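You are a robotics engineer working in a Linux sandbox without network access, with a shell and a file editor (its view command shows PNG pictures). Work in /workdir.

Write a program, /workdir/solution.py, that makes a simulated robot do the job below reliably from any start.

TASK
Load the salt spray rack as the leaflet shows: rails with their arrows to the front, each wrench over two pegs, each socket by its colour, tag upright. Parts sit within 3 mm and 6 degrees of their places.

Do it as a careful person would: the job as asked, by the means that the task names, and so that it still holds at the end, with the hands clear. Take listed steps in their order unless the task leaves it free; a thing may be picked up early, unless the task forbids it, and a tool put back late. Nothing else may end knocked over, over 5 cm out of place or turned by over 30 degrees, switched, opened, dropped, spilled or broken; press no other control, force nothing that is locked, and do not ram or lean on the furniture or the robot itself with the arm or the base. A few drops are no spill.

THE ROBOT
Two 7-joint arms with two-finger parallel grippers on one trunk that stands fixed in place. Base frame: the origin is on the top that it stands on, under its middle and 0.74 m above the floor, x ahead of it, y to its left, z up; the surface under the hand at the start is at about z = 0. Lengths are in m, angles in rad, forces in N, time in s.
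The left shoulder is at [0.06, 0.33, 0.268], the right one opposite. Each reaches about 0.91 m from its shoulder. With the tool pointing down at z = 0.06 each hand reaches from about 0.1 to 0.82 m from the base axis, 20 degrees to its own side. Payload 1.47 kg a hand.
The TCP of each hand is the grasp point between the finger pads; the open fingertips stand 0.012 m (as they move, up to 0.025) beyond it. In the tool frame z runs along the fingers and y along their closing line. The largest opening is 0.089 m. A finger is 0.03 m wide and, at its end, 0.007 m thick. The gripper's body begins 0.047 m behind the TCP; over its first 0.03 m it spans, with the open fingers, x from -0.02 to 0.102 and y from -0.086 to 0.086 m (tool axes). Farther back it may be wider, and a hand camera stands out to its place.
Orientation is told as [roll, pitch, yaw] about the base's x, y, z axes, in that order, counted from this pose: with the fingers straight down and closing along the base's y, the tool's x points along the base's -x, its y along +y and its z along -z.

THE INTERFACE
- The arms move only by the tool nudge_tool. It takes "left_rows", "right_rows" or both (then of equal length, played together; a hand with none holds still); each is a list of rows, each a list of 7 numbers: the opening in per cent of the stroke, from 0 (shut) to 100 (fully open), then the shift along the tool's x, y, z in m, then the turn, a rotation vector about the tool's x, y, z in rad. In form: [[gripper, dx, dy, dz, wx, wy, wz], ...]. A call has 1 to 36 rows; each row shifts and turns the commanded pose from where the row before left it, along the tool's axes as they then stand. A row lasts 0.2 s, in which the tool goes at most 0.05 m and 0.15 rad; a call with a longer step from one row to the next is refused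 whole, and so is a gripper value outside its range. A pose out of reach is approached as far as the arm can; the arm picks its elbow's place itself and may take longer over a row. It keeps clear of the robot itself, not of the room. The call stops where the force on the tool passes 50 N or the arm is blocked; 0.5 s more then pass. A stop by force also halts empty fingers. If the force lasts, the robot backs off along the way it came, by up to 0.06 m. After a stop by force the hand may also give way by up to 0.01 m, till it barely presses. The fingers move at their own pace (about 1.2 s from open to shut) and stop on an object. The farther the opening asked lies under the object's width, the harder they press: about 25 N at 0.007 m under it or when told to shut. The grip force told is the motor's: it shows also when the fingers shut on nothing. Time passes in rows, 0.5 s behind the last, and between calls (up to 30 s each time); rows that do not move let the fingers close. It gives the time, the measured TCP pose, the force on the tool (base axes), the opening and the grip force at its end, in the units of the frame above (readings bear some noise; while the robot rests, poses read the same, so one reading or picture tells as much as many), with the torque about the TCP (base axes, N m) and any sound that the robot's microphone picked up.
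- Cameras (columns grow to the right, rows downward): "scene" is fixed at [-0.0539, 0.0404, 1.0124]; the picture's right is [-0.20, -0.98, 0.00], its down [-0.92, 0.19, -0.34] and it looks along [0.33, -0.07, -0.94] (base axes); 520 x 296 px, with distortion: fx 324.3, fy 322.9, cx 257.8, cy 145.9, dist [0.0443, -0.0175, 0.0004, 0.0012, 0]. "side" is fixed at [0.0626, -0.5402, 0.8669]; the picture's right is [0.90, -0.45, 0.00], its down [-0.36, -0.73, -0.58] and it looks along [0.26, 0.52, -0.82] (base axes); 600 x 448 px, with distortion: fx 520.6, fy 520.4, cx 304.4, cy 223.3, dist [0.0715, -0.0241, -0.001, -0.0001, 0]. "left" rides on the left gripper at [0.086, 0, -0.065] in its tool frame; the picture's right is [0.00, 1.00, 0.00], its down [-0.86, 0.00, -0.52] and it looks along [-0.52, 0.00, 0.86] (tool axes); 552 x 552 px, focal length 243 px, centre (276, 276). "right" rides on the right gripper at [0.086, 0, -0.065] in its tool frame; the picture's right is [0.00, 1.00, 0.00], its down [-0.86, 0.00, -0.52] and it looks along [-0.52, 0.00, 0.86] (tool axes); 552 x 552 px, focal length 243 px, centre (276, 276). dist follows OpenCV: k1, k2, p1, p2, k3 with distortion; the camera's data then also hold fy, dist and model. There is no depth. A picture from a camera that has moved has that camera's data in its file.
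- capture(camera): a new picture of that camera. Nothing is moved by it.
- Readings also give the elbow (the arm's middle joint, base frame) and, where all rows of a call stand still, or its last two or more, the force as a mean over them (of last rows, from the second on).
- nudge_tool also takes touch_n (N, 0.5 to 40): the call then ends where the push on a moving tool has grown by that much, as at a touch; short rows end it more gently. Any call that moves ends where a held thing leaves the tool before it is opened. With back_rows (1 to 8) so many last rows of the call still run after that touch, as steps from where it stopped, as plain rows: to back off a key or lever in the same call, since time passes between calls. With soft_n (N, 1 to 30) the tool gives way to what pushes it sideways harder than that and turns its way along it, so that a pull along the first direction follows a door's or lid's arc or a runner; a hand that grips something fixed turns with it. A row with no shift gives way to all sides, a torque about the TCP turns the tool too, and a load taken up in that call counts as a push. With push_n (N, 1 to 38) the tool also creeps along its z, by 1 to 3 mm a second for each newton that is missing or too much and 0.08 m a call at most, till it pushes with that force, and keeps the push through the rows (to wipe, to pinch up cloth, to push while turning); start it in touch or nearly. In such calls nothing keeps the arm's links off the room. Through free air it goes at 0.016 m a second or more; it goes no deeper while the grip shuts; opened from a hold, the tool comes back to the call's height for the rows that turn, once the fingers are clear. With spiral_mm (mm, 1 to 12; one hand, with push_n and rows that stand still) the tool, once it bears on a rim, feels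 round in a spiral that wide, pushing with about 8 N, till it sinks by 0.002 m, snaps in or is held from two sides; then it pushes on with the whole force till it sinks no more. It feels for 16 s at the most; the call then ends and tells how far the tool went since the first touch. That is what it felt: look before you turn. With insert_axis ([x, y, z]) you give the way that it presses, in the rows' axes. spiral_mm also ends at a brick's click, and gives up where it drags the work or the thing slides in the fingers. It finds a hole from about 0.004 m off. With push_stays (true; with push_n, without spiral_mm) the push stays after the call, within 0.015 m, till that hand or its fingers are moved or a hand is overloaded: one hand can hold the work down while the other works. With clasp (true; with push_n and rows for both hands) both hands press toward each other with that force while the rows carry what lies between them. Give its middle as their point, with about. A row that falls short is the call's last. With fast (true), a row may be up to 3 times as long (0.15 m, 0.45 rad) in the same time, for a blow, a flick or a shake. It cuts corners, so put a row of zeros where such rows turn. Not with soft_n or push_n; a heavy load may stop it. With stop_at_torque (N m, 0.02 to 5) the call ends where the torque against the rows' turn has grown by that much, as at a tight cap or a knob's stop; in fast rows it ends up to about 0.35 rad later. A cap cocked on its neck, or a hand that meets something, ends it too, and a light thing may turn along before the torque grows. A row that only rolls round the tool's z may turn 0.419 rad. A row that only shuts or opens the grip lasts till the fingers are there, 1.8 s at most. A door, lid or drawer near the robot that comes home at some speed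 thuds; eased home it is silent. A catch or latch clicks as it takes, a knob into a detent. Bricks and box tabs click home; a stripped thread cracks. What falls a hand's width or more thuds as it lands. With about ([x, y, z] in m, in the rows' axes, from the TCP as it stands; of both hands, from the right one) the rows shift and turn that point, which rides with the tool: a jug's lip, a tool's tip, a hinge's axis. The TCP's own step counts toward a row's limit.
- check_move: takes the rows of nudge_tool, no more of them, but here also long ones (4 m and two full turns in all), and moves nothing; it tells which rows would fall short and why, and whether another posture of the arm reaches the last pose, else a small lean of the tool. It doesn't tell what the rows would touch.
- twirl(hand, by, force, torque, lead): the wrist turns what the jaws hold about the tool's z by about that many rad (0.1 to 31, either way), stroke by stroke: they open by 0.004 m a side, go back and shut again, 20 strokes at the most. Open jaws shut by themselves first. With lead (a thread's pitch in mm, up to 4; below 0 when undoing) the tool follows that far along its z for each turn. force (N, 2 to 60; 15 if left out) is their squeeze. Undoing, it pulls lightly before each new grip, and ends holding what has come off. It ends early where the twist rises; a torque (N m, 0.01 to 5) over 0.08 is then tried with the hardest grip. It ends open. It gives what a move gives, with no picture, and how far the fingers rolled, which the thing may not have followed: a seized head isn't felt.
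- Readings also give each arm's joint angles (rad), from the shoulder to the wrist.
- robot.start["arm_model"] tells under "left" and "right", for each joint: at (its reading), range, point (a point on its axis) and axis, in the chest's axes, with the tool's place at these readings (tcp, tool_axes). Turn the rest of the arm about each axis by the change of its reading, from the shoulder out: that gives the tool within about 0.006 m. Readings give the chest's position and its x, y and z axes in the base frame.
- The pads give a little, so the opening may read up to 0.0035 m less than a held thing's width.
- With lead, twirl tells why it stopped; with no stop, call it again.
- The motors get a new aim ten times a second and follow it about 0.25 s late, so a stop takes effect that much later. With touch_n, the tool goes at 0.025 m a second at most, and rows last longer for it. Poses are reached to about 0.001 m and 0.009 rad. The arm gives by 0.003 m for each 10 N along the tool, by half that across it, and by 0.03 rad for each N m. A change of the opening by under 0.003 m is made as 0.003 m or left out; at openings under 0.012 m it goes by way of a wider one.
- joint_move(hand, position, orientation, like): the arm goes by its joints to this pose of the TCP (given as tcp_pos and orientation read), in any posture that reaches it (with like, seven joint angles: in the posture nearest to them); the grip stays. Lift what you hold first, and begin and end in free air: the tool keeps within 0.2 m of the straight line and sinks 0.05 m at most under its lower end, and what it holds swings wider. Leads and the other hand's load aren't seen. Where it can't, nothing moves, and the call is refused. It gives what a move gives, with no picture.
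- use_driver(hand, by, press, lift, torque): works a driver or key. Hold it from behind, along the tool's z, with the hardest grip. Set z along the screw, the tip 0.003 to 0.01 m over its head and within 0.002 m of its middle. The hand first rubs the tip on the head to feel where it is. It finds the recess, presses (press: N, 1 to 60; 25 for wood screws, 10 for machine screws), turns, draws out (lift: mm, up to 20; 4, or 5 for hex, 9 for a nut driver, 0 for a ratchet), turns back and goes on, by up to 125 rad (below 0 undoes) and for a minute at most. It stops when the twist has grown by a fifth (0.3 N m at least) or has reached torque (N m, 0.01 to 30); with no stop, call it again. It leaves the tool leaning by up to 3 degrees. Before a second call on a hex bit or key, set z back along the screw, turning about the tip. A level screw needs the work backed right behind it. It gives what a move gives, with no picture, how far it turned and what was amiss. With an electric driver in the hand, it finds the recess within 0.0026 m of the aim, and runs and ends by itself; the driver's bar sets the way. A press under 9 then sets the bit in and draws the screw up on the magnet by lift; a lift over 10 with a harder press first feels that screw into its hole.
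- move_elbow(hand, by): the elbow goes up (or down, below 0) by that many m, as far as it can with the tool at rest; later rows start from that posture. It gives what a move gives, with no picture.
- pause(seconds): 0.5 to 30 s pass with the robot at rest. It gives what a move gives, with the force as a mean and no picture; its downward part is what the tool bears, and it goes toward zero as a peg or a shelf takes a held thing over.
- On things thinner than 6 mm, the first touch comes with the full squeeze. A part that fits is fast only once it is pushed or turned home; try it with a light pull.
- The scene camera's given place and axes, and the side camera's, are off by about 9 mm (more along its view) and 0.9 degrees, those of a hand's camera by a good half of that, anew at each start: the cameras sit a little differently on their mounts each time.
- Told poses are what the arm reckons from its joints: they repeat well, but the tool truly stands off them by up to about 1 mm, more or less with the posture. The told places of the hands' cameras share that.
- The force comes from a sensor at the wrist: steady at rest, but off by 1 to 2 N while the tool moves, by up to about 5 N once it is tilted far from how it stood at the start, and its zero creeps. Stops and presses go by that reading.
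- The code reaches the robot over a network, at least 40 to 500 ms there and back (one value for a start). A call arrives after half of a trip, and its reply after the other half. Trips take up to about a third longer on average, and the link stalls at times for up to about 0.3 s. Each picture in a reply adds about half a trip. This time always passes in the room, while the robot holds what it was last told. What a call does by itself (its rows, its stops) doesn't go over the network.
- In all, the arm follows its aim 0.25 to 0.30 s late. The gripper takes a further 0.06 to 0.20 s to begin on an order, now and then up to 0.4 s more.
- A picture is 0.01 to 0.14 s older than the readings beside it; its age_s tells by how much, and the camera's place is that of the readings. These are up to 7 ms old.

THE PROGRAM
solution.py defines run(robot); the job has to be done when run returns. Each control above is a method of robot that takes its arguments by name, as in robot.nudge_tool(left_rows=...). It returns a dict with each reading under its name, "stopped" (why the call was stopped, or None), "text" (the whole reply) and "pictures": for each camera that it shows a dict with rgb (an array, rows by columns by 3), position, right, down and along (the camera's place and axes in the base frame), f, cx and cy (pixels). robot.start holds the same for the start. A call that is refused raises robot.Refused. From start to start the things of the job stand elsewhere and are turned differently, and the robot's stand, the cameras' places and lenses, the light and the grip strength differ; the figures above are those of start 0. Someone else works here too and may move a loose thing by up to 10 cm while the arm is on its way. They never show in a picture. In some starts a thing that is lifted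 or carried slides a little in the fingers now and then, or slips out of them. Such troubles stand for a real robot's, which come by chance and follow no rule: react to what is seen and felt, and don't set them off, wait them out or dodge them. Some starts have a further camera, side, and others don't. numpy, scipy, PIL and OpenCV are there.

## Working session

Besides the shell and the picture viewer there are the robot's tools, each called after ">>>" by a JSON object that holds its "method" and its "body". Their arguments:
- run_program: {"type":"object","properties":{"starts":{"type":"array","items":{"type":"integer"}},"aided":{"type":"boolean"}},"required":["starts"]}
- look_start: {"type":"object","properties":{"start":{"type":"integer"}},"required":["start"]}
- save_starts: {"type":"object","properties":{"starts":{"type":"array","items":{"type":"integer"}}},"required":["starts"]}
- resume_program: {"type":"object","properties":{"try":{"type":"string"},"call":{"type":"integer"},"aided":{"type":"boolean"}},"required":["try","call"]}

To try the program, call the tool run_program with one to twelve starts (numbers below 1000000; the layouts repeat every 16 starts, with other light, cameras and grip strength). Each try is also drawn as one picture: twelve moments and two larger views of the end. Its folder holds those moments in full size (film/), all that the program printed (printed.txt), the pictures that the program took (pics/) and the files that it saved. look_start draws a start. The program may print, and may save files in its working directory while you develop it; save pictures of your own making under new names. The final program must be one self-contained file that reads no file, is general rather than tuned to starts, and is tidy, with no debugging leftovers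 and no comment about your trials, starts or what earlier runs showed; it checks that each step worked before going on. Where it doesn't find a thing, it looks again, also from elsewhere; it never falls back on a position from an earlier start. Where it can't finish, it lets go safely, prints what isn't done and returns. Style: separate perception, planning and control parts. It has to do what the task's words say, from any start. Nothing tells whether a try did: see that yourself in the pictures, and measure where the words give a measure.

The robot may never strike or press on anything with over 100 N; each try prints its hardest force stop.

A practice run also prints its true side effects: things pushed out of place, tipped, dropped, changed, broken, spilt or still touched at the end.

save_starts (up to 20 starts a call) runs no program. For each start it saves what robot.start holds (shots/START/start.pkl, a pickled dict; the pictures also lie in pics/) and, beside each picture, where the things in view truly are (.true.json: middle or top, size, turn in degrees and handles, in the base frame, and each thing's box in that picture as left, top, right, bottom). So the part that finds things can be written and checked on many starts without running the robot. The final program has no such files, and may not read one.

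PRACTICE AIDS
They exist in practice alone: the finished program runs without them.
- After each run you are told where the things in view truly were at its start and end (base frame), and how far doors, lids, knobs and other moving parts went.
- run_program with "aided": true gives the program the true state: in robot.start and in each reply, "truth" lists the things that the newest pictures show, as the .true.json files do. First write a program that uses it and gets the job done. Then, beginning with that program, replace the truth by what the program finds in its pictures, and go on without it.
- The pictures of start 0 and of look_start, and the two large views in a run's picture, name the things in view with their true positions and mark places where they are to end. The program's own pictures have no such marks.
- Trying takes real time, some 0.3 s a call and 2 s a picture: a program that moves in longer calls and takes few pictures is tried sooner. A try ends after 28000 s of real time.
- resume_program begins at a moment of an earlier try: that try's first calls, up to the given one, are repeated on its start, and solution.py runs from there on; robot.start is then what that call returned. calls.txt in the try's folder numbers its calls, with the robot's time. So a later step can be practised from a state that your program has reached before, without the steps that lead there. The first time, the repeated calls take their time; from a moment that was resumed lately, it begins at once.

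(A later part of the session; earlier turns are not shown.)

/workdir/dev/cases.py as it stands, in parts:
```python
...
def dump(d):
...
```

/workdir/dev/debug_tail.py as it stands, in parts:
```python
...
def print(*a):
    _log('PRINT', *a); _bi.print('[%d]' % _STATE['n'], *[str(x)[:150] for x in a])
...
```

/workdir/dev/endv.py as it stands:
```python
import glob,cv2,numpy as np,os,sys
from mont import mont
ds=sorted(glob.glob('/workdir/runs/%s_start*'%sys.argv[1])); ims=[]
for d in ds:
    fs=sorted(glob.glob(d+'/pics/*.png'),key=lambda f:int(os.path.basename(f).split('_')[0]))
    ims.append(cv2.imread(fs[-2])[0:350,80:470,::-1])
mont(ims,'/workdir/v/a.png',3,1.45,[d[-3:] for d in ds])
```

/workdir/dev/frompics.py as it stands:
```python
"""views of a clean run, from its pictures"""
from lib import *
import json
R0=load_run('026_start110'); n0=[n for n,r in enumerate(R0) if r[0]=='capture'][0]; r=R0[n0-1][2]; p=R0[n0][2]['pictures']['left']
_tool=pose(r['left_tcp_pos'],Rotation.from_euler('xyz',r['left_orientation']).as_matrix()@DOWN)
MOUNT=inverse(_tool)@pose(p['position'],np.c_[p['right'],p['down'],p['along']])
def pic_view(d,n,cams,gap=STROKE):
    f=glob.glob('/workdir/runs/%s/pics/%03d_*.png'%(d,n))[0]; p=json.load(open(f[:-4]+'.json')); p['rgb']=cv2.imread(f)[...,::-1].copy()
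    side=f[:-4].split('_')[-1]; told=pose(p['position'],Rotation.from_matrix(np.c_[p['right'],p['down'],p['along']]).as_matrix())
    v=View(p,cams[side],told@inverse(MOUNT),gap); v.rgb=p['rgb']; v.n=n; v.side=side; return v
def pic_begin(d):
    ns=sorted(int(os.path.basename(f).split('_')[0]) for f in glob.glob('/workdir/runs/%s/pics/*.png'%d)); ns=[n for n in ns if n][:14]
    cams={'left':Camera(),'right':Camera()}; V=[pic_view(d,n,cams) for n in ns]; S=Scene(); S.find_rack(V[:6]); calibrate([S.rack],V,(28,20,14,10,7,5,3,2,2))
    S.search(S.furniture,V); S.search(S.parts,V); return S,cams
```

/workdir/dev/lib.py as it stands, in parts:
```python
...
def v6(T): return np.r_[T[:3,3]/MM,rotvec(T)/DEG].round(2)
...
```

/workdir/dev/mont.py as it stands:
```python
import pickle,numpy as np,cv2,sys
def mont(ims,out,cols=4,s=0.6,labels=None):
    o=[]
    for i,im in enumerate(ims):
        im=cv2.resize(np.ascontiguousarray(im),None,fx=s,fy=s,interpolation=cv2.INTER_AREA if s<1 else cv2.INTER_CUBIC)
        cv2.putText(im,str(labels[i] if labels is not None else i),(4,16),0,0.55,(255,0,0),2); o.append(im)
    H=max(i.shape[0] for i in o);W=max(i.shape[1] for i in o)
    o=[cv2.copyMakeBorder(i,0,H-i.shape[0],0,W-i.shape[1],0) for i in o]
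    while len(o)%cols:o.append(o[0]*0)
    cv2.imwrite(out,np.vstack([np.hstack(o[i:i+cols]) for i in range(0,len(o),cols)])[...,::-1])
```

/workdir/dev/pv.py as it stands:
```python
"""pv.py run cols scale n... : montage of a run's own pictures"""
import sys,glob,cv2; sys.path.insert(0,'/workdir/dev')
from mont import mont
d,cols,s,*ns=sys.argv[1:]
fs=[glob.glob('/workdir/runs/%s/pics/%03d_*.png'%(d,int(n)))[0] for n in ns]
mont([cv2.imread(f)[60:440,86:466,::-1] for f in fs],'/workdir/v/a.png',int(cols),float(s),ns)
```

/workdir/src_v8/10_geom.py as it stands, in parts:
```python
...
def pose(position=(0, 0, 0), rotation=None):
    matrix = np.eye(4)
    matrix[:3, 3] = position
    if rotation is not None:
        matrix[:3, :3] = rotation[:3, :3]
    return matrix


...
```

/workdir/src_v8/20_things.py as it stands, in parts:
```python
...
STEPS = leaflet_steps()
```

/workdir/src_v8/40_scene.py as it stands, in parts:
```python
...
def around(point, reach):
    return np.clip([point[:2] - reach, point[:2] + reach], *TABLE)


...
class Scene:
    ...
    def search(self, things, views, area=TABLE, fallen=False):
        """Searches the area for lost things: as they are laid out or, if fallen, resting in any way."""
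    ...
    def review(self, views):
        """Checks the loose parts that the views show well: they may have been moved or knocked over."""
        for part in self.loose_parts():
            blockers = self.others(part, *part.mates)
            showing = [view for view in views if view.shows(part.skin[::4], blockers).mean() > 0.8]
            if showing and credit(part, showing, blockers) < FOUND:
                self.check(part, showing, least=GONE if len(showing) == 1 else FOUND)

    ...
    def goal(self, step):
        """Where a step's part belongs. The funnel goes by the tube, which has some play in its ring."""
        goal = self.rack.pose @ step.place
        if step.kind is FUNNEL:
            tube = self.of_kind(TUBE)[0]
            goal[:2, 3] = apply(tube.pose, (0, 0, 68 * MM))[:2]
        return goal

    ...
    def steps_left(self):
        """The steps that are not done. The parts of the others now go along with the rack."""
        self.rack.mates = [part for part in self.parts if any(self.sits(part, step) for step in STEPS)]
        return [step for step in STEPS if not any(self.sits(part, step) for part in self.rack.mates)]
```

View /workdir/v/a.png

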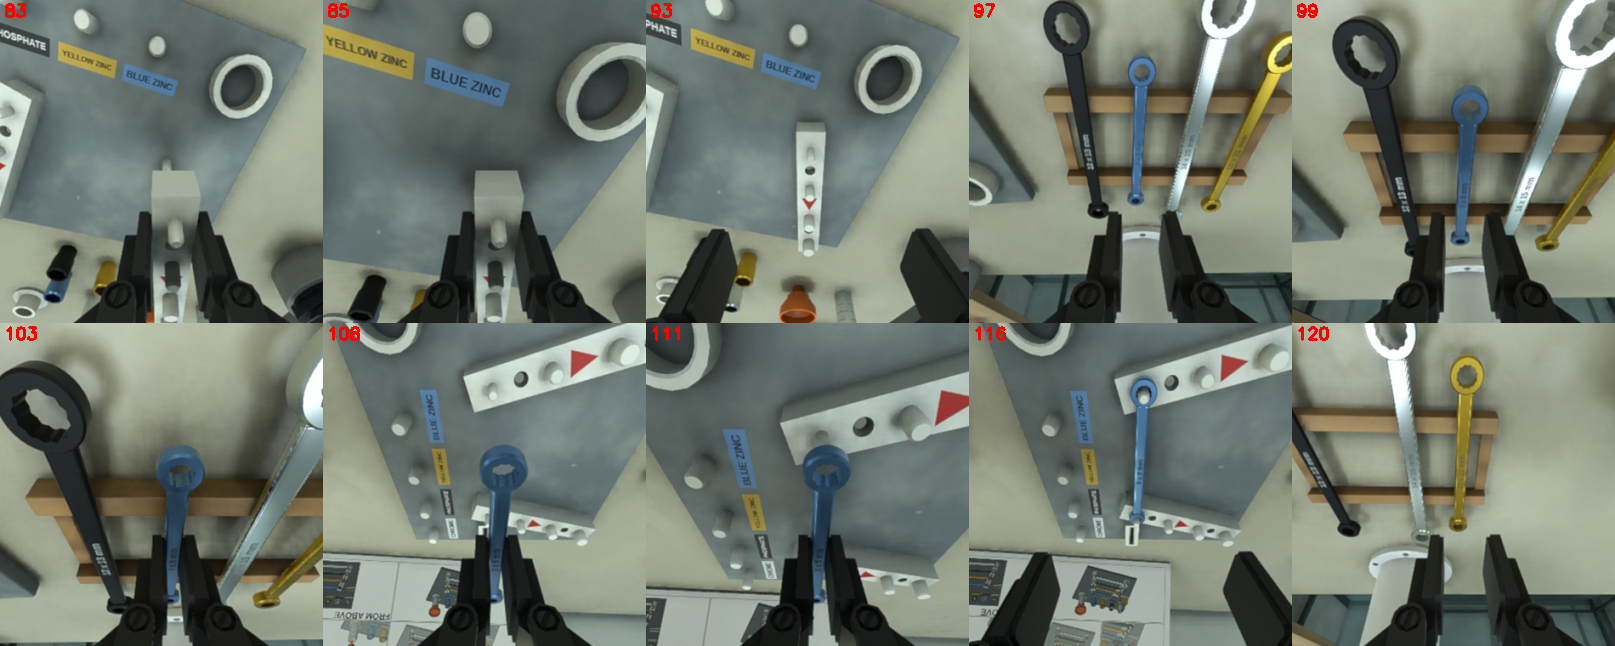

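>>> {"method": "run_program", "body": {"starts": [150,151,152,153,154,155]}}

```text
start 150: the program ran to its end; ended at 752 s after 310 calls; force stops 0; side effects: none; picture: runs/036_start150/film.png
truly, at the start (base frame, m): rack base middle [0.415, 0.002, 0.017], turned -97.0 degrees; peg rail middle [0.483, 0.187, 0.018], turned -88.0 degrees; peg rail middle [0.408, 0.245, 0.018], turned -76.0 degrees; silver ring wrench middle [0.378, -0.284, 0.017], turned -6.0 degrees; silver test socket middle [0.215, 0.203, 0.019], turned -169.0 degrees; black ring wrench middle [0.387, -0.204, 0.017], turned -6.0 degrees; black test socket middle [0.246, 0.089, 0.019], turned -74.0 degrees; gold ring wrench middle [0.374, -0.323, 0.017], turned -6.0 degrees; gold test socket middle [0.282, 0.2, 0.019], turned -88.0 degrees; blue ring wrench middle [0.383, -0.244, 0.017], turned -6.0 degrees; blue test socket middle [0.286, 0.256, 0.019], turned -76.0 degrees; collector tube middle [0.113, 0.016, 0.038], turned -98.0 degrees; fog funnel middle [0.435, 0.335, 0.023], turned 79.0 degrees; batch tag middle [0.52, 0.261, 0.029], turned -67.0 degrees; wrench rest middle [0.38, -0.264, 0.007], turned -96.0 degrees; tag holder middle [0.52, 0.261, 0.009], turned -67.0 degrees
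truly, at the end (base frame, m): rack base middle [0.415, 0.002, 0.017], turned -97.0 degrees; peg rail middle [0.389, 0.081, 0.032], turned -113.0 degrees; peg rail middle [0.37, -0.068, 0.032], turned -81.0 degrees; silver ring wrench middle [0.328, 0.014, 0.041], turned -97.0 degrees; silver test socket middle [0.513, 0.103, 0.033], turned -157.0 degrees; black ring wrench middle [0.363, 0.009, 0.04], turned -97.0 degrees; black test socket middle [0.507, 0.055, 0.033], turned -91.0 degrees; gold ring wrench middle [0.397, 0.005, 0.04], turned -97.0 degrees; gold test socket middle [0.502, 0.008, 0.033], turned -92.0 degrees; blue ring wrench middle [0.432, 0.0, 0.04], turned -97.0 degrees; blue test socket middle [0.496, -0.04, 0.033], turned -90.0 degrees; collector tube middle [0.481, -0.104, 0.052], turned -134.0 degrees; fog funnel middle [0.48, -0.105, 0.096], turned 72.0 degrees; batch tag middle [0.448, 0.112, 0.037], turned -97.0 degrees; stem thermometer middle [0.337, -0.45, 0.069], turned -90.0 degrees; air pipe middle [0.395, -0.45, 0.077], turned -90.0 degrees
The rack is loaded.

start 151: the program ran to its end; ended at 707 s after 319 calls; force stops 0; side effects: none; picture: runs/036_start151/film.png
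truly, at the start (base frame, m): rack base middle [0.342, 0.012, 0.017], turned 175.0 degrees; peg rail middle [0.459, 0.192, 0.018], turned -86.0 degrees; peg rail middle [0.45, 0.24, 0.018], turned -90.0 degrees; silver ring wrench middle [0.295, -0.264, 0.017], turned -10.0 degrees; silver test socket middle [0.21, 0.197, 0.019], turned 123.0 degrees; black ring wrench middle [0.31, -0.186, 0.017], turned -10.0 degrees; black test socket middle [0.345, 0.196, 0.019], turned -98.0 degrees; gold ring wrench middle [0.288, -0.304, 0.017], turned -10.0 degrees; gold test socket middle [0.274, 0.213, 0.019], turned -60.0 degrees; blue ring wrench middle [0.303, -0.225, 0.017], turned -10.0 degrees; blue test socket middle [0.343, 0.252, 0.019], turned -87.0 degrees; collector tube middle [0.546, 0.416, 0.038], turned 129.0 degrees; fog funnel middle [0.55, 0.31, 0.023], turned -11.0 degrees; batch tag middle [0.463, 0.343, 0.029], turned -91.0 degrees; wrench rest middle [0.299, -0.245, 0.007], turned -100.0 degrees; immersion heater middle [0.453, -0.45, 0.08], turned -90.0 degrees
truly, at the end (base frame, m): rack base middle [0.342, 0.012, 0.017], turned 175.0 degrees; peg rail middle [0.271, 0.054, 0.032], turned -170.0 degrees; peg rail middle [0.42, 0.04, 0.032], turned 159.0 degrees; silver ring wrench middle [0.351, 0.099, 0.041], turned 175.0 degrees; silver test socket middle [0.447, -0.083, 0.033], turned 54.0 degrees; black ring wrench middle [0.348, 0.065, 0.04], turned 175.0 degrees; black test socket middle [0.399, -0.078, 0.033], turned -131.0 degrees; gold ring wrench middle [0.344, 0.03, 0.04], turned 174.0 degrees; gold test socket middle [0.352, -0.074, 0.033], turned -65.0 degrees; blue ring wrench middle [0.342, -0.005, 0.04], turned 175.0 degrees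; blue test socket middle [0.303, -0.069, 0.033], turned -67.0 degrees; collector tube middle [0.238, -0.058, 0.052], turned 93.0 degrees; fog funnel middle [0.238, -0.059, 0.096], turned -47.0 degrees; batch tag middle [0.453, -0.019, 0.037], turned -5.0 degrees; stem thermometer middle [0.337, -0.45, 0.069], turned -90.0 degrees; air pipe middle [0.395, -0.45, 0.077], turned -90.0 degrees
Trying again: the rail is no longer where it was.
The rack is loaded.

start 152: the program ran to its end; ended at 744 s after 332 calls; force stops 0; side effects: none; picture: runs/036_start152/film.png
truly, at the start (base frame, m): rack base middle [0.325, -0.05, 0.017], turned -90.0 degrees; peg rail middle [0.4, 0.135, 0.018], turned -90.0 degrees; peg rail middle [0.431, 0.185, 0.018], turned -92.0 degrees; silver ring wrench middle [0.346, -0.334, 0.017], turned -23.0 degrees; silver test socket middle [0.173, 0.165, 0.019], turned -84.0 degrees; black ring wrench middle [0.377, -0.26, 0.017], turned -23.0 degrees; black test socket middle [0.284, 0.144, 0.019], turned -113.0 degrees; gold ring wrench middle [0.33, -0.371, 0.017], turned -23.0 degrees; gold test socket middle [0.227, 0.171, 0.019], turned -84.0 degrees; blue ring wrench middle [0.362, -0.297, 0.017], turned -23.0 degrees; blue test socket middle [0.27, 0.205, 0.019], turned -86.0 degrees; collector tube middle [0.051, 0.192, 0.038], turned 39.0 degrees; fog funnel middle [0.188, 0.296, 0.023], turned 120.0 degrees; batch tag middle [0.46, 0.297, 0.029], turned -112.0 degrees; wrench rest middle [0.354, -0.315, 0.007], turned -113.0 degrees; immersion heater middle [0.403, -0.5, 0.08], turned -90.0 degrees
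truly, at the end (base frame, m): rack base middle [0.325, -0.052, 0.017], turned -90.0 degrees; peg rail middle [0.29, 0.024, 0.032], turned -106.0 degrees; peg rail middle [0.289, -0.126, 0.032], turned -74.0 degrees; silver ring wrench middle [0.237, -0.05, 0.041], turned -91.0 degrees; silver test socket middle [0.411, 0.06, 0.033], turned -90.0 degrees; black ring wrench middle [0.272, -0.051, 0.04], turned -91.0 degrees; black test socket middle [0.409, 0.012, 0.033], turned -154.0 degrees; gold ring wrench middle [0.308, -0.05, 0.04], turned -90.0 degrees; gold test socket middle [0.41, -0.036, 0.033], turned -90.0 degrees; blue ring wrench middle [0.342, -0.05, 0.04], turned -90.0 degrees; blue test socket middle [0.41, -0.085, 0.033], turned -91.0 degrees; collector tube middle [0.402, -0.151, 0.052], turned -22.0 degrees; fog funnel middle [0.403, -0.151, 0.096], turned 165.0 degrees; batch tag middle [0.345, 0.06, 0.037], turned -90.0 degrees; stem thermometer middle [0.287, -0.5, 0.069], turned -90.0 degrees; air pipe middle [0.345, -0.5, 0.077], turned -90.0 degrees
Trying again: the gold socket is no longer where it was.
The rack is loaded.

start 153: the program ran to its end; ended at 854 s after 405 calls; force stops 0; side effects: none; picture: runs/036_start153/film.png
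truly, at the start (base frame, m): rack base middle [0.265, -0.042, 0.017], turned -93.0 degrees; peg rail middle [0.384, 0.147, 0.018], turned -88.0 degrees; peg rail middle [0.399, 0.2, 0.018], turned -86.0 degrees; silver ring wrench middle [0.262, -0.318, 0.017], turned -3.0 degrees; silver test socket middle [0.099, 0.062, 0.019], turned -99.0 degrees; black ring wrench middle [0.267, -0.238, 0.017], turned -3.0 degrees; black test socket middle [0.282, 0.147, 0.019], turned -106.0 degrees; gold ring wrench middle [0.26, -0.358, 0.017], turned -3.0 degrees; gold test socket middle [0.188, 0.163, 0.019], turned -61.0 degrees; blue ring wrench middle [0.265, -0.278, 0.017], turned -3.0 degrees; blue test socket middle [0.29, 0.198, 0.019], turned 179.0 degrees; collector tube middle [0.322, 0.374, 0.038], turned 95.0 degrees; fog funnel middle [0.195, 0.292, 0.023], turned 133.0 degrees; batch tag middle [0.378, 0.302, 0.029], turned -82.0 degrees; leaflet middle [0.542, -0.112, 0.133], turned -92.0 degrees; immersion heater middle [0.403, -0.5, 0.08], turned -90.0 degrees
truly, at the end (base frame, m): rack base middle [0.265, -0.042, 0.017], turned -93.0 degrees; peg rail middle [0.234, 0.035, 0.032], turned -109.0 degrees; peg rail middle [0.226, -0.115, 0.032], turned -77.0 degrees; silver ring wrench middle [0.178, -0.037, 0.041], turned -93.0 degrees; silver test socket middle [0.357, 0.065, 0.033], turned -87.0 degrees; black ring wrench middle [0.212, -0.039, 0.04], turned -93.0 degrees; black test socket middle [0.354, 0.018, 0.033], turned -101.0 degrees; gold ring wrench middle [0.248, -0.042, 0.04], turned -93.0 degrees; gold test socket middle [0.352, -0.03, 0.033], turned -97.0 degrees; blue ring wrench middle [0.283, -0.044, 0.04], turned -93.0 degrees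; blue test socket middle [0.349, -0.078, 0.033], turned 153.0 degrees; collector tube middle [0.339, -0.144, 0.052], turned 67.0 degrees; fog funnel middle [0.339, -0.144, 0.096], turned 130.0 degrees; batch tag middle [0.292, 0.069, 0.037], turned -93.0 degrees; stem thermometer middle [0.287, -0.5, 0.069], turned -90.0 degrees; air pipe middle [0.345, -0.5, 0.077], turned -90.0 degrees
Trying again: the part has slipped out of the right hand.
Trying again: the part has slipped out of the right hand.
Trying again: the part has slipped out of the right hand.
Trying again: the part has slipped out of the left hand.
The rack is loaded.

start 154: the program ran to its end; ended at 1035 s after 418 calls; force stops 0; side effects: none; picture: runs/036_start154/film.png
truly, at the start (base frame, m): rack base middle [0.293, 0.09, 0.017], turned -90.0 degrees; peg rail middle [0.4, 0.291, 0.018], turned -99.0 degrees; peg rail middle [0.471, 0.346, 0.018], turned -85.0 degrees; silver ring wrench middle [0.322, -0.183, 0.017], turned 8.0 degrees; silver test socket middle [0.139, 0.235, 0.019], turned 122.0 degrees; black ring wrench middle [0.311, -0.103, 0.017], turned 8.0 degrees; black test socket middle [0.284, 0.291, 0.019], turned -73.0 degrees; gold ring wrench middle [0.327, -0.222, 0.017], turned 8.0 degrees; gold test socket middle [0.222, 0.302, 0.019], turned 34.0 degrees; blue ring wrench middle [0.316, -0.143, 0.017], turned 8.0 degrees; blue test socket middle [0.265, 0.357, 0.019], turned -89.0 degrees; collector tube middle [0.338, 0.51, 0.038], turned 160.0 degrees; fog funnel middle [0.155, 0.468, 0.023], turned -14.0 degrees; batch tag middle [0.452, 0.43, 0.029], turned -92.0 degrees; funnel holder middle [0.31, 0.415, 0.012], turned -90.0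 degrees; tag holder middle [0.452, 0.43, 0.009], turned -92.0 degrees
truly, at the end (base frame, m): rack base middle [0.293, 0.09, 0.017], turned -90.0 degrees; peg rail middle [0.258, 0.165, 0.032], turned -106.0 degrees; peg rail middle [0.257, 0.015, 0.032], turned -74.0 degrees; silver ring wrench middle [0.204, 0.09, 0.041], turned -90.0 degrees; silver test socket middle [0.379, 0.201, 0.033], turned 157.0 degrees; black ring wrench middle [0.239, 0.089, 0.04], turned -90.0 degrees; black test socket middle [0.378, 0.153, 0.033], turned -79.0 degrees; gold ring wrench middle [0.274, 0.09, 0.04], turned -91.0 degrees; gold test socket middle [0.378, 0.105, 0.033], turned -31.0 degrees; blue ring wrench middle [0.31, 0.09, 0.04], turned -91.0 degrees; blue test socket middle [0.378, 0.057, 0.033], turned -85.0 degrees; collector tube middle [0.37, -0.009, 0.052], turned 177.0 degrees; fog funnel middle [0.37, -0.009, 0.096], turned -9.0 degrees; batch tag middle [0.313, 0.203, 0.037], turned -90.0 degrees; stem thermometer middle [0.287, -0.35, 0.069], turned -90.0 degrees; air pipe middle [0.345, -0.35, 0.077], turned -90.0 degrees
Trying again: the part has slipped out of the left hand.
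The rack is loaded.

start 155: the program ran to its end; ended at 771 s after 323 calls; force stops 0; side effects: none; picture: runs/036_start155/film.png
truly, at the start (base frame, m): rack base middle [0.415, 0.003, 0.017], turned -88.0 degrees; peg rail middle [0.445, 0.2, 0.018], turned -92.0 degrees; peg rail middle [0.475, 0.261, 0.018], turned -89.0 degrees; silver ring wrench middle [0.447, -0.275, 0.017], turned 18.0 degrees; silver test socket middle [0.201, 0.232, 0.019], turned -92.0 degrees; black ring wrench middle [0.423, -0.199, 0.017], turned 18.0 degrees; black test socket middle [0.335, 0.195, 0.019], turned -88.0 degrees; gold ring wrench middle [0.459, -0.313, 0.017], turned 18.0 degrees; gold test socket middle [0.284, 0.252, 0.019], turned 78.0 degrees; blue ring wrench middle [0.435, -0.237, 0.017], turned 18.0 degrees; blue test socket middle [0.338, 0.242, 0.019], turned -78.0 degrees; collector tube middle [0.514, 0.331, 0.038], turned 94.0 degrees; fog funnel middle [0.142, 0.06, 0.023], turned -158.0 degrees; batch tag middle [0.436, 0.348, 0.029], turned -103.0 degrees; stem thermometer middle [0.337, -0.45, 0.069], turned -90.0 degrees; immersion heater middle [0.453, -0.45, 0.08], turned -90.0 degrees
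truly, at the end (base frame, m): rack base middle [0.415, 0.003, 0.017], turned -88.0 degrees; peg rail middle [0.377, 0.077, 0.032], turned -104.0 degrees; peg rail middle [0.383, -0.074, 0.032], turned -72.0 degrees; silver ring wrench middle [0.327, 0.0, 0.041], turned -87.0 degrees; silver test socket middle [0.496, 0.118, 0.033], turned -92.0 degrees; black ring wrench middle [0.363, 0.002, 0.04], turned -88.0 degrees; black test socket middle [0.498, 0.071, 0.033], turned -82.0 degrees; gold ring wrench middle [0.397, 0.003, 0.04], turned -87.0 degrees; gold test socket middle [0.5, 0.022, 0.033], turned 102.0 degrees; blue ring wrench middle [0.433, 0.003, 0.04], turned -87.0 degrees; blue test socket middle [0.502, -0.026, 0.033], turned -88.0 degrees; collector tube middle [0.497, -0.092, 0.052], turned 125.0 degrees; fog funnel middle [0.498, -0.092, 0.096], turned -126.0 degrees; batch tag middle [0.43, 0.116, 0.037], turned -88.0 degrees; stem thermometer middle [0.337, -0.45, 0.069], turned -90.0 degrees; air pipe middle [0.395, -0.45, 0.077], turned -90.0 degrees
The rack is loaded.
```

```bash
cd /workdir/dev; export OMP_NUM_THREADS=1; cat > ends036.txt <<'E'
150; .415 .002 -97; .389 .081 .032 -113; .37 -.068 .032 -81; .328 .014 .041 -97; .513 .103 .033 0; .363 .009 .04 -97; .507 .055 .033 0; .397 .005 .04 -97; .502 .008 .033 0; .432 0 .04 -97; .496 -.04 .033 0; .481 -.104 .052 0; .48 -.105 .096 0; .448 .112 .037 -97
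151; .342 .012 175; .271 .054 .032 -170; .42 .04 .032 159; .351 .099 .041 175; .447 -.083 .033 0; .348 .065 .04 175; .399 -.078 .033 0; .344 .03 .04 174; .352 -.074 .033 0; .342 -.005 .04 175; .303 -.069 .033 0; .238 -.058 .052 0; .238 -.059 .096 0; .453 -.019 .037 -5
152; .325 -.052 -90; .29 .024 .032 -106; .289 -.126 .032 -74; .237 -.05 .041 -91; .411 .06 .033 0; .272 -.051 .04 -91; .409 .012 .033 0; .308 -.05 .04 -90; .41 -.036 .033 0; .342 -.05 .04 -90; .41 -.085 .033 0; .402 -.151 .052 0; .403 -.151 .096 0; .345 .06 .037 -90
153; .265 -.042 -93; .234 .035 .032 -109; .226 -.115 .032 -77; .178 -.037 .041 -93; .357 .065 .033 0; .212 -.039 .04 -93; .354 .018 .033 0; .248 -.042 .04 -93; .352 -.03 .033 0; .283 -.044 .04 -93; .349 -.078 .033 0; .339 -.144 .052 0; .339 -.144 .096 0; .292 .069 .037 -93
154; .293 .09 -90; .258 .165 .032 -106; .257 .015 .032 -74; .204 .09 .041 -90; .379 .201 .033 0; .239 .089 .04 -90; .378 .153 .033 0; .274 .09 .04 -91; .378 .105 .033 0; .31 .09 .04 -91; .378 .057 .033 0; .37 -.009 .052 0; .37 -.009 .096 0; .313 .203 .037 -90
155; .415 .003 -88; .377 .077 .032 -104; .383 -.074 .032 -72; .327 0 .041 -87; .496 .118 .033 0; .363 .002 .04 -88; .498 .071 .033 0; .397 .003 .04 -87; .5 .022 .033 0; .433 .003 .04 -87; .502 -.026 .033 0; .497 -.092 .052 0; .498 -.092 .096 0; .43 .116 .037 -88
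E
python3 final_meas.py ends036.txt; python3 endv.py 036
```

```text
150 worst offset 1.3 mm (silver wrench), turn 0.1 deg (rail), height 0.7 mm (silver wrench)
151 worst offset 1.7 mm (funnel), turn 1.0 deg (gold wrench), height 0.7 mm (silver wrench)
152 worst offset 2.2 mm (gold wrench), turn 1.0 deg (silver wrench), height 0.7 mm (silver wrench)
153 worst offset 1.5 mm (tag), turn 0.1 deg (rail), height 0.7 mm (silver wrench)
154 worst offset 1.5 mm (tube), turn 1.0 deg (gold wrench), height 0.7 mm (silver wrench)
155 worst offset 1.5 mm (tag), turn 1.0 deg (silver wrench), height 0.7 mm (silver wrench)
```

View /workdir/v/a.png

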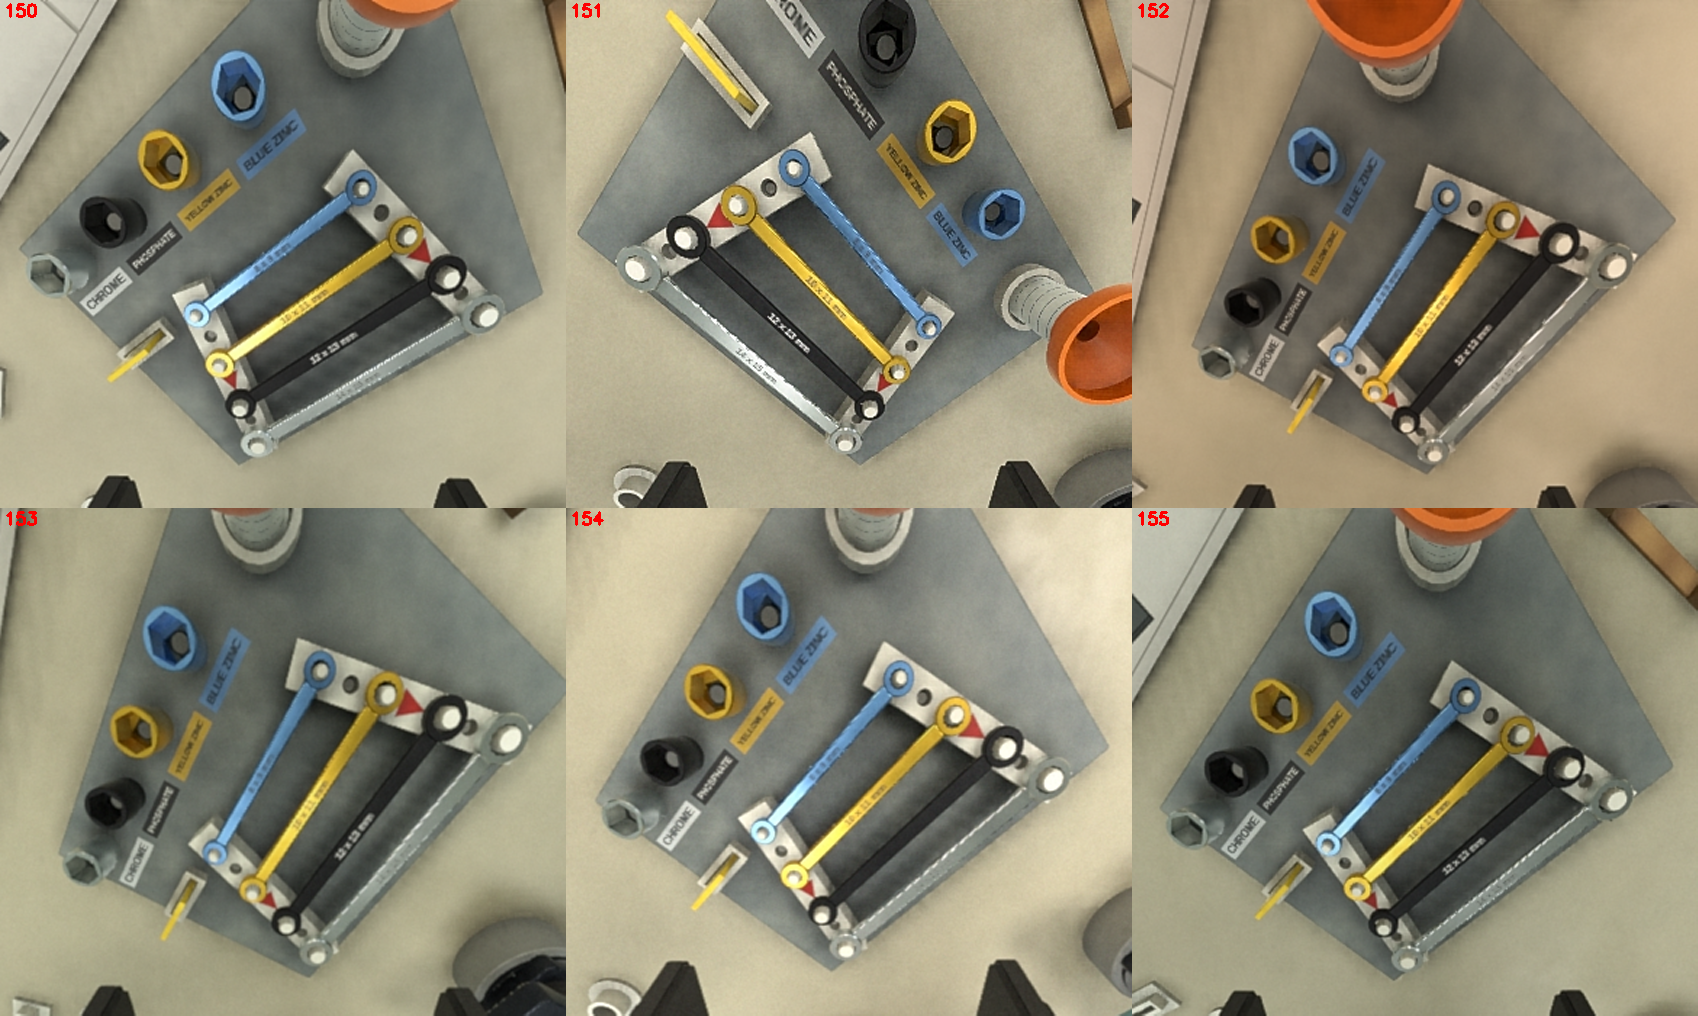

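```bash
cd /workdir; export OMP_NUM_THREADS=1; L=$(ls runs/036_start154/pics/*.png | xargs -n1 basename | awk -F_ '$1+0>=150 && $1+0<=345{printf "%d ",$1}' | tr ' ' '\n' | sort -n | tr '\n' ' '); echo $L; python3 dev/pv.py 036_start154 11 0.42 $L
```

```text
152 162 164 166 169 171 176 184 186 188 191 193 198 206 208 211 214 216 219 227 229 231 234 236 238 240 243 251 253 255 258 260 262 264 268 270 275 279 281 286 289 291 296 300 302 307 310 312 317 321 323 328 331 333 337 342 344
```

View /workdir/v/a.png

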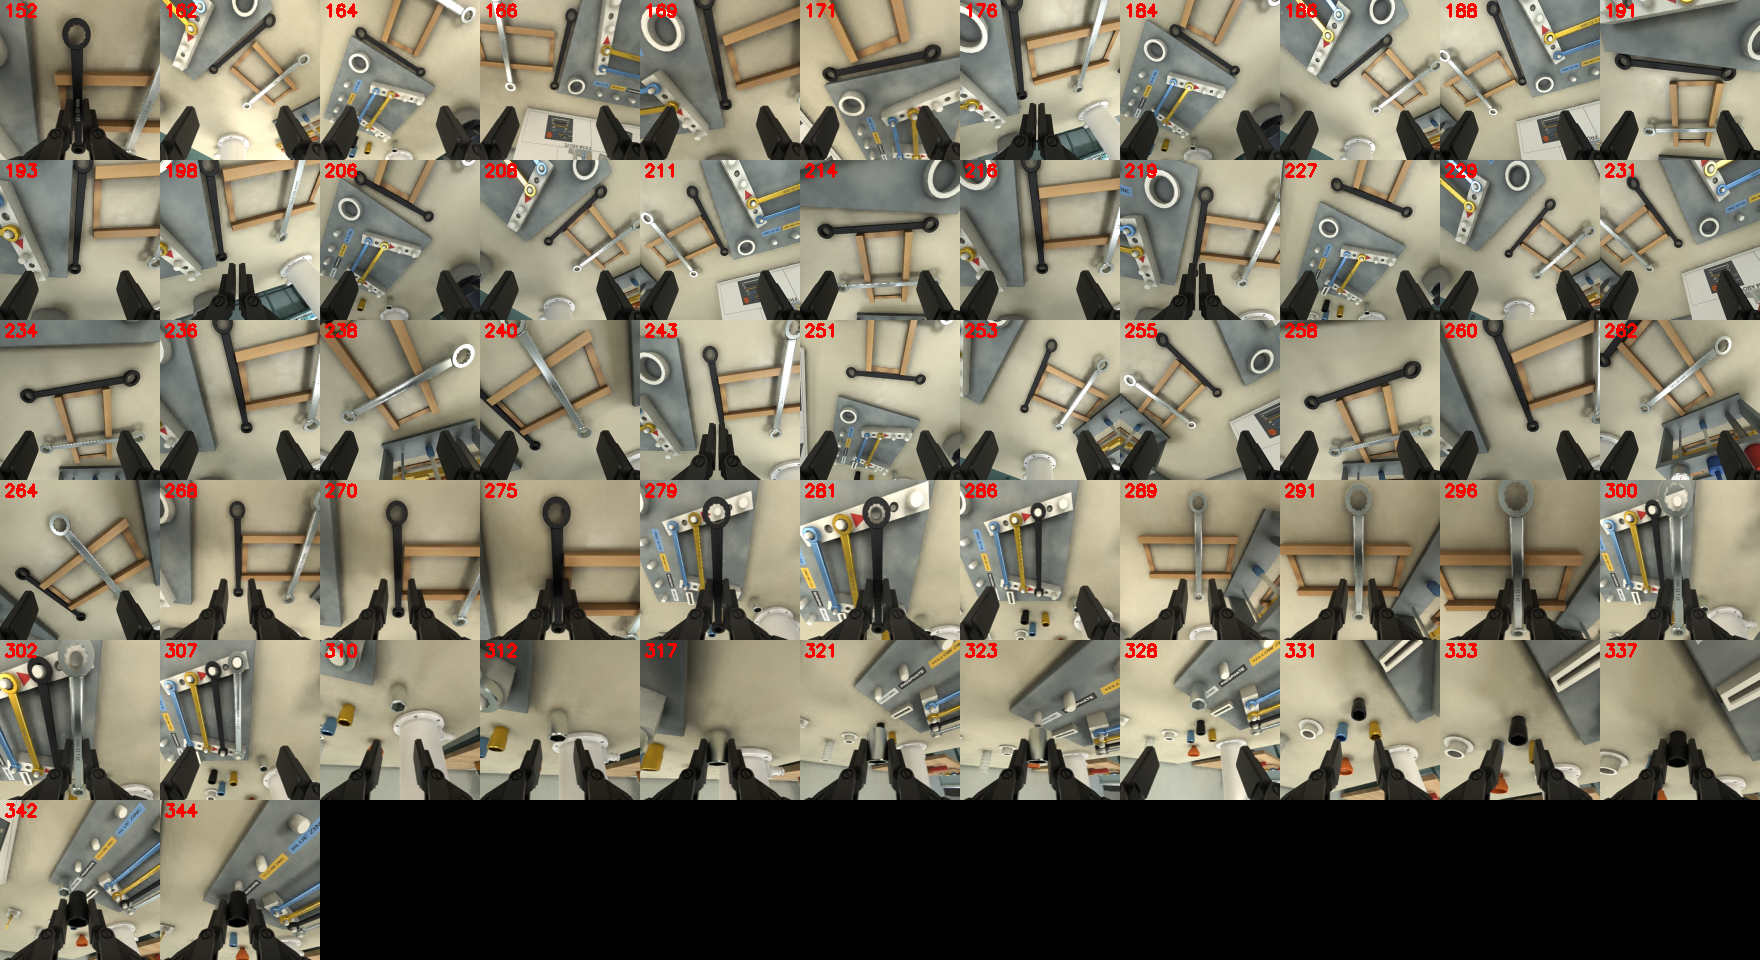

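```bash
cd /workdir/dev; export OMP_NUM_THREADS=1; grep -c DRAG ../runs/*/log.txt | grep -v ":0"; grep -n "FURNITURE\|def wrench_rest_shape\|def rest_shape" -A1 ../src/20_things.py | head; grep -n "def .*rest_shape" -A10 ../src/20_things.py; cat > r154.py <<'E'
from frompics import *
d='036_start154'
S,cams=pic_begin(d)
for part,step in zip(S.parts[:4],STEPS): part.pose=S.goal(step)
S.steps_left()
rest=[t for t in S.furniture if 'rest' in t.kind.name][0]; P0=rest.pose.copy(); w=S.parts[4]; sw=S.parts[5]; print(w.kind.name,v6(P0))
T=[S.rack,S.tag_holder,*S.furniture,*S.parts]; out=[]
for ns in ((162,164,166),(184,186,188),(206,208,211),(227,229,231),(251,253,255)):
    V=[pic_view(d,n,cams) for n in ns]
    believed=rest.pose; w.lost=True; w.leads=[]
    rest.lost=True; S.search([rest],V,around(P0[:3,3],0.2))
    S.review(V)
    S.search([t for t in S.parts if t.lost],V,around(P0[:3,3],0.25),True)
    print(ns,'rest',v6(rest.pose)-v6(P0),'wrench',v6(w.pose),w.lost,flush=True)
    out.append([(t.pose,t.lost) for t in T])
pickle.dump(out,open('cases/S_154.pk','wb'))
E
python3 r154.py
```

```text
../runs/018_start58/log.txt:7
../runs/019_start60/log.txt:12
../runs/019_start61/log.txt:23
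../runs/019_start70/log.txt:2
../runs/019_start74/log.txt:6
../runs/019_start75/log.txt:12
119:def wrench_rest_shape():
120-    shape = Shape('wood', spacing=3.5, grain=4)
--
268:FURNITURE = [Kind('leaflet', leaflet_shape()), INSTRUMENT_STAND,
269-             Kind('funnel holder', funnel_holder_shape(), 0), Kind('wrench rest', wrench_rest_shape(), np.pi)]
119:def wrench_rest_shape():
120-    shape = Shape('wood', spacing=3.5, grain=4)
121-    for side in (-1, 1):
122-        shape.box(0, side * 37.5, 0, 14, 170, 12)
123-        shape.box(side * 80.5, 0, 0, 4, 9, 63)
124-    return shape
125-
126-
127-def leaflet_shape():
128-    shape = Shape('white', spacing=10, grain=8)
129-    foot, top = ([(-210, y, z), (210, y, z), (210, 193, z), (-210, 193, z)] for y, z in ((0, 2), (186, 264)))
black wrench [ 320.07 -162.66   -0.3     0.34   -0.36   97.74]
(162, 164, 166) rest [ 0.38  0.16 -0.49 -0.26  0.06 -0.05] wrench [314.13 -59.36   3.79   0.45  -0.07  -0.71] False
(184, 186, 188) rest [-0.36 -0.39  0.36 -0.13 -0.17  0.33] wrench [275.31 -59.74   4.23  -0.33   0.23   0.59] False
(206, 208, 211) rest [ 0.67 -1.58  0.56  0.06 -0.02 -0.67] wrench [300.03 -74.45   4.68  -0.68   0.02   6.17] False
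(227, 229, 231) rest [  7.29 -30.37   0.52   0.01  -0.05   0.56] wrench [ 309.13 -102.75    4.51   -0.29   -0.17    8.25] False
(251, 253, 255) rest [ 13.61 -57.17   0.32   0.12  -0.04   4.69] wrench [ 310.41 -129.7     4.24   -0.28   -0.03   13.06] False
```

```bash
cd /workdir/dev; export OMP_NUM_THREADS=1; for r in 018_start58 019_start60 019_start61 019_start70 019_start74 019_start75; do echo == $r; grep "DRAG\|search\|picked" ../runs/$r/log.txt | awk '/search/{s=$0} /DRAG/{if(s){print substr(s,1,105); s=""; d=1}} /picked/{if(d){print "     " substr($0,1,36); d=0}}'; done
```

```text
== 018_start58
[125 336.0] search [('silver socket', ([204, 278, 8], [-0.89, -0.45, 0.06], 'F', np.float64(0.57)))]
[161 432.1] search [('silver socket', ([212, 300, 12], [-0.76, -0.65, 0.02], 'R', np.float64(0.6)))]
     [185 486.6] picked black socket gap 
[209 542.9] search [('silver socket', ([212, 300, 12], [-0.76, -0.65, 0.04], 'R', np.float64(0.65)))]
     [243 638.3] picked black socket gap 
== 019_start60
[162 410.0] search [('tag', ([328, 346, 5], [-0.87, 0.5, -0.01], 'R', np.float64(0.67)))]
[187 509.5] search [('tag', ([317, 387, 5], [-0.87, 0.49, -0.0], 'F', np.float64(0.71)))]
[206 593.8] search [('tag', ([297, 424, 5], [-0.87, 0.49, -0.0], 'F', np.float64(0.69)))]
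[224 681.1] search [('tag', ([324, 398, 5], [-0.86, 0.51, 0.02], 'R', np.float64(0.7)))]
     [252 799.7] picked tube gap 28.8 [ 2
[271 836.0] search [('tube', ([225, 278, 15], [-0.99, 0.17, 0.0], 'R', np.float64(0.76)))]
     [298 932.5] picked tube gap 30.0 [ 1
== 019_start61
[61 161.4] search [('silver socket', ([192, 134, 12], [0.13, 0.99, 0.03], 'R', np.float64(0.51)))]
[79 254.0] search [('silver socket', ([185, 97, 12], [0.17, 0.99, -0.01], 'R', np.float64(0.49)))]
[97 339.3] search [('silver socket', ([167, 63, 10], [0.16, 0.99, -0.05], 'R', np.float64(0.47)))]
[115 427.0] search [('silver socket', ([159, 28, 12], [0.18, 0.98, 0.02], 'R', np.float64(0.51)))]
     [144 556.5] picked black socket gap 
[212 721.7] search [('tag', ([388, 242, 2], [-0.89, -0.46, -0.0], 'R', np.float64(0.75)))]
[232 794.8] search [('tag', ([409, 279, 2], [-0.89, -0.45, 0.01], 'R', np.float64(0.75)))]
[250 853.5] search [('tag', ([447, 289, 2], [-0.89, -0.46, 0.0], 'R', np.float64(0.76)))]
[268 912.5] search [('tag', ([487, 296, 2], [-0.89, -0.45, 0.0], 'R', np.float64(0.76)))]
     [297 997.5] picked tube gap 28.8 [ 2
[322 1074.9] search [('silver socket', ([169, 65, 12], [0.21, 0.98, 0.0], 'R', np.float64(0.5)))]
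[341 1137.1] search [('tube', ([24, 128, 14], [0.94, 0.34, 0.03], 'R', np.float64(0.79)))]
[358 1190.9] search [('tube', ([62, 116, 14], [-0.94, -0.33, 0.0], 'R', np.float64(0.73)))]
== 019_start70
[64 160.9] search [('silver socket', ([267, 256, 11], [0.4, -0.91, 0.05], 'R', np.float64(0.55)))]
     [93 311.9] picked silver socket gap 
== 019_start74
[176 482.1] search [('tag', ([452, 430, 29], [-0.01, 0.0, -1.0], 'R', np.float64(0.73)))]
[216 602.3] search [('tag', ([609, 471, 18], [-0.73, -0.68, -0.01], 'R', np.float64(0.66)))]
[234 668.2] search [('tag', ([644, 494, 18], [-0.74, -0.68, -0.01], 'R', np.float64(0.68)))]
     [260 770.8] picked tube gap 29.5 [  
== 019_start75
[179 471.5] search [('tag', ([479, 330, 2], [1.0, -0.01, -0.0], 'R', np.float64(0.77)))]
[220 604.2] search [('tag', ([219, -88, 2], [0.71, -0.7, 0.0], 'R', np.float64(0.79)))]
     [249 704.9] picked tube gap 29.3 [ -
[268 748.6] search [('tube', ([386, 419, 15], [0.06, 1.0, -0.01], 'R', np.float64(0.8)))]
[286 807.6] search [('tube', ([388, 461, 14], [0.05, 1.0, -0.0], 'R', np.float64(0.81)))]
[304 867.9] search [('tube', ([389, 424, 15], [0.06, 1.0, -0.01], 'R', np.float64(0.82)))]
[322 929.2] search [('tube', ([390, 467, 14], [0.05, 1.0, 0.0], 'R', np.float64(0.81)))]
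```

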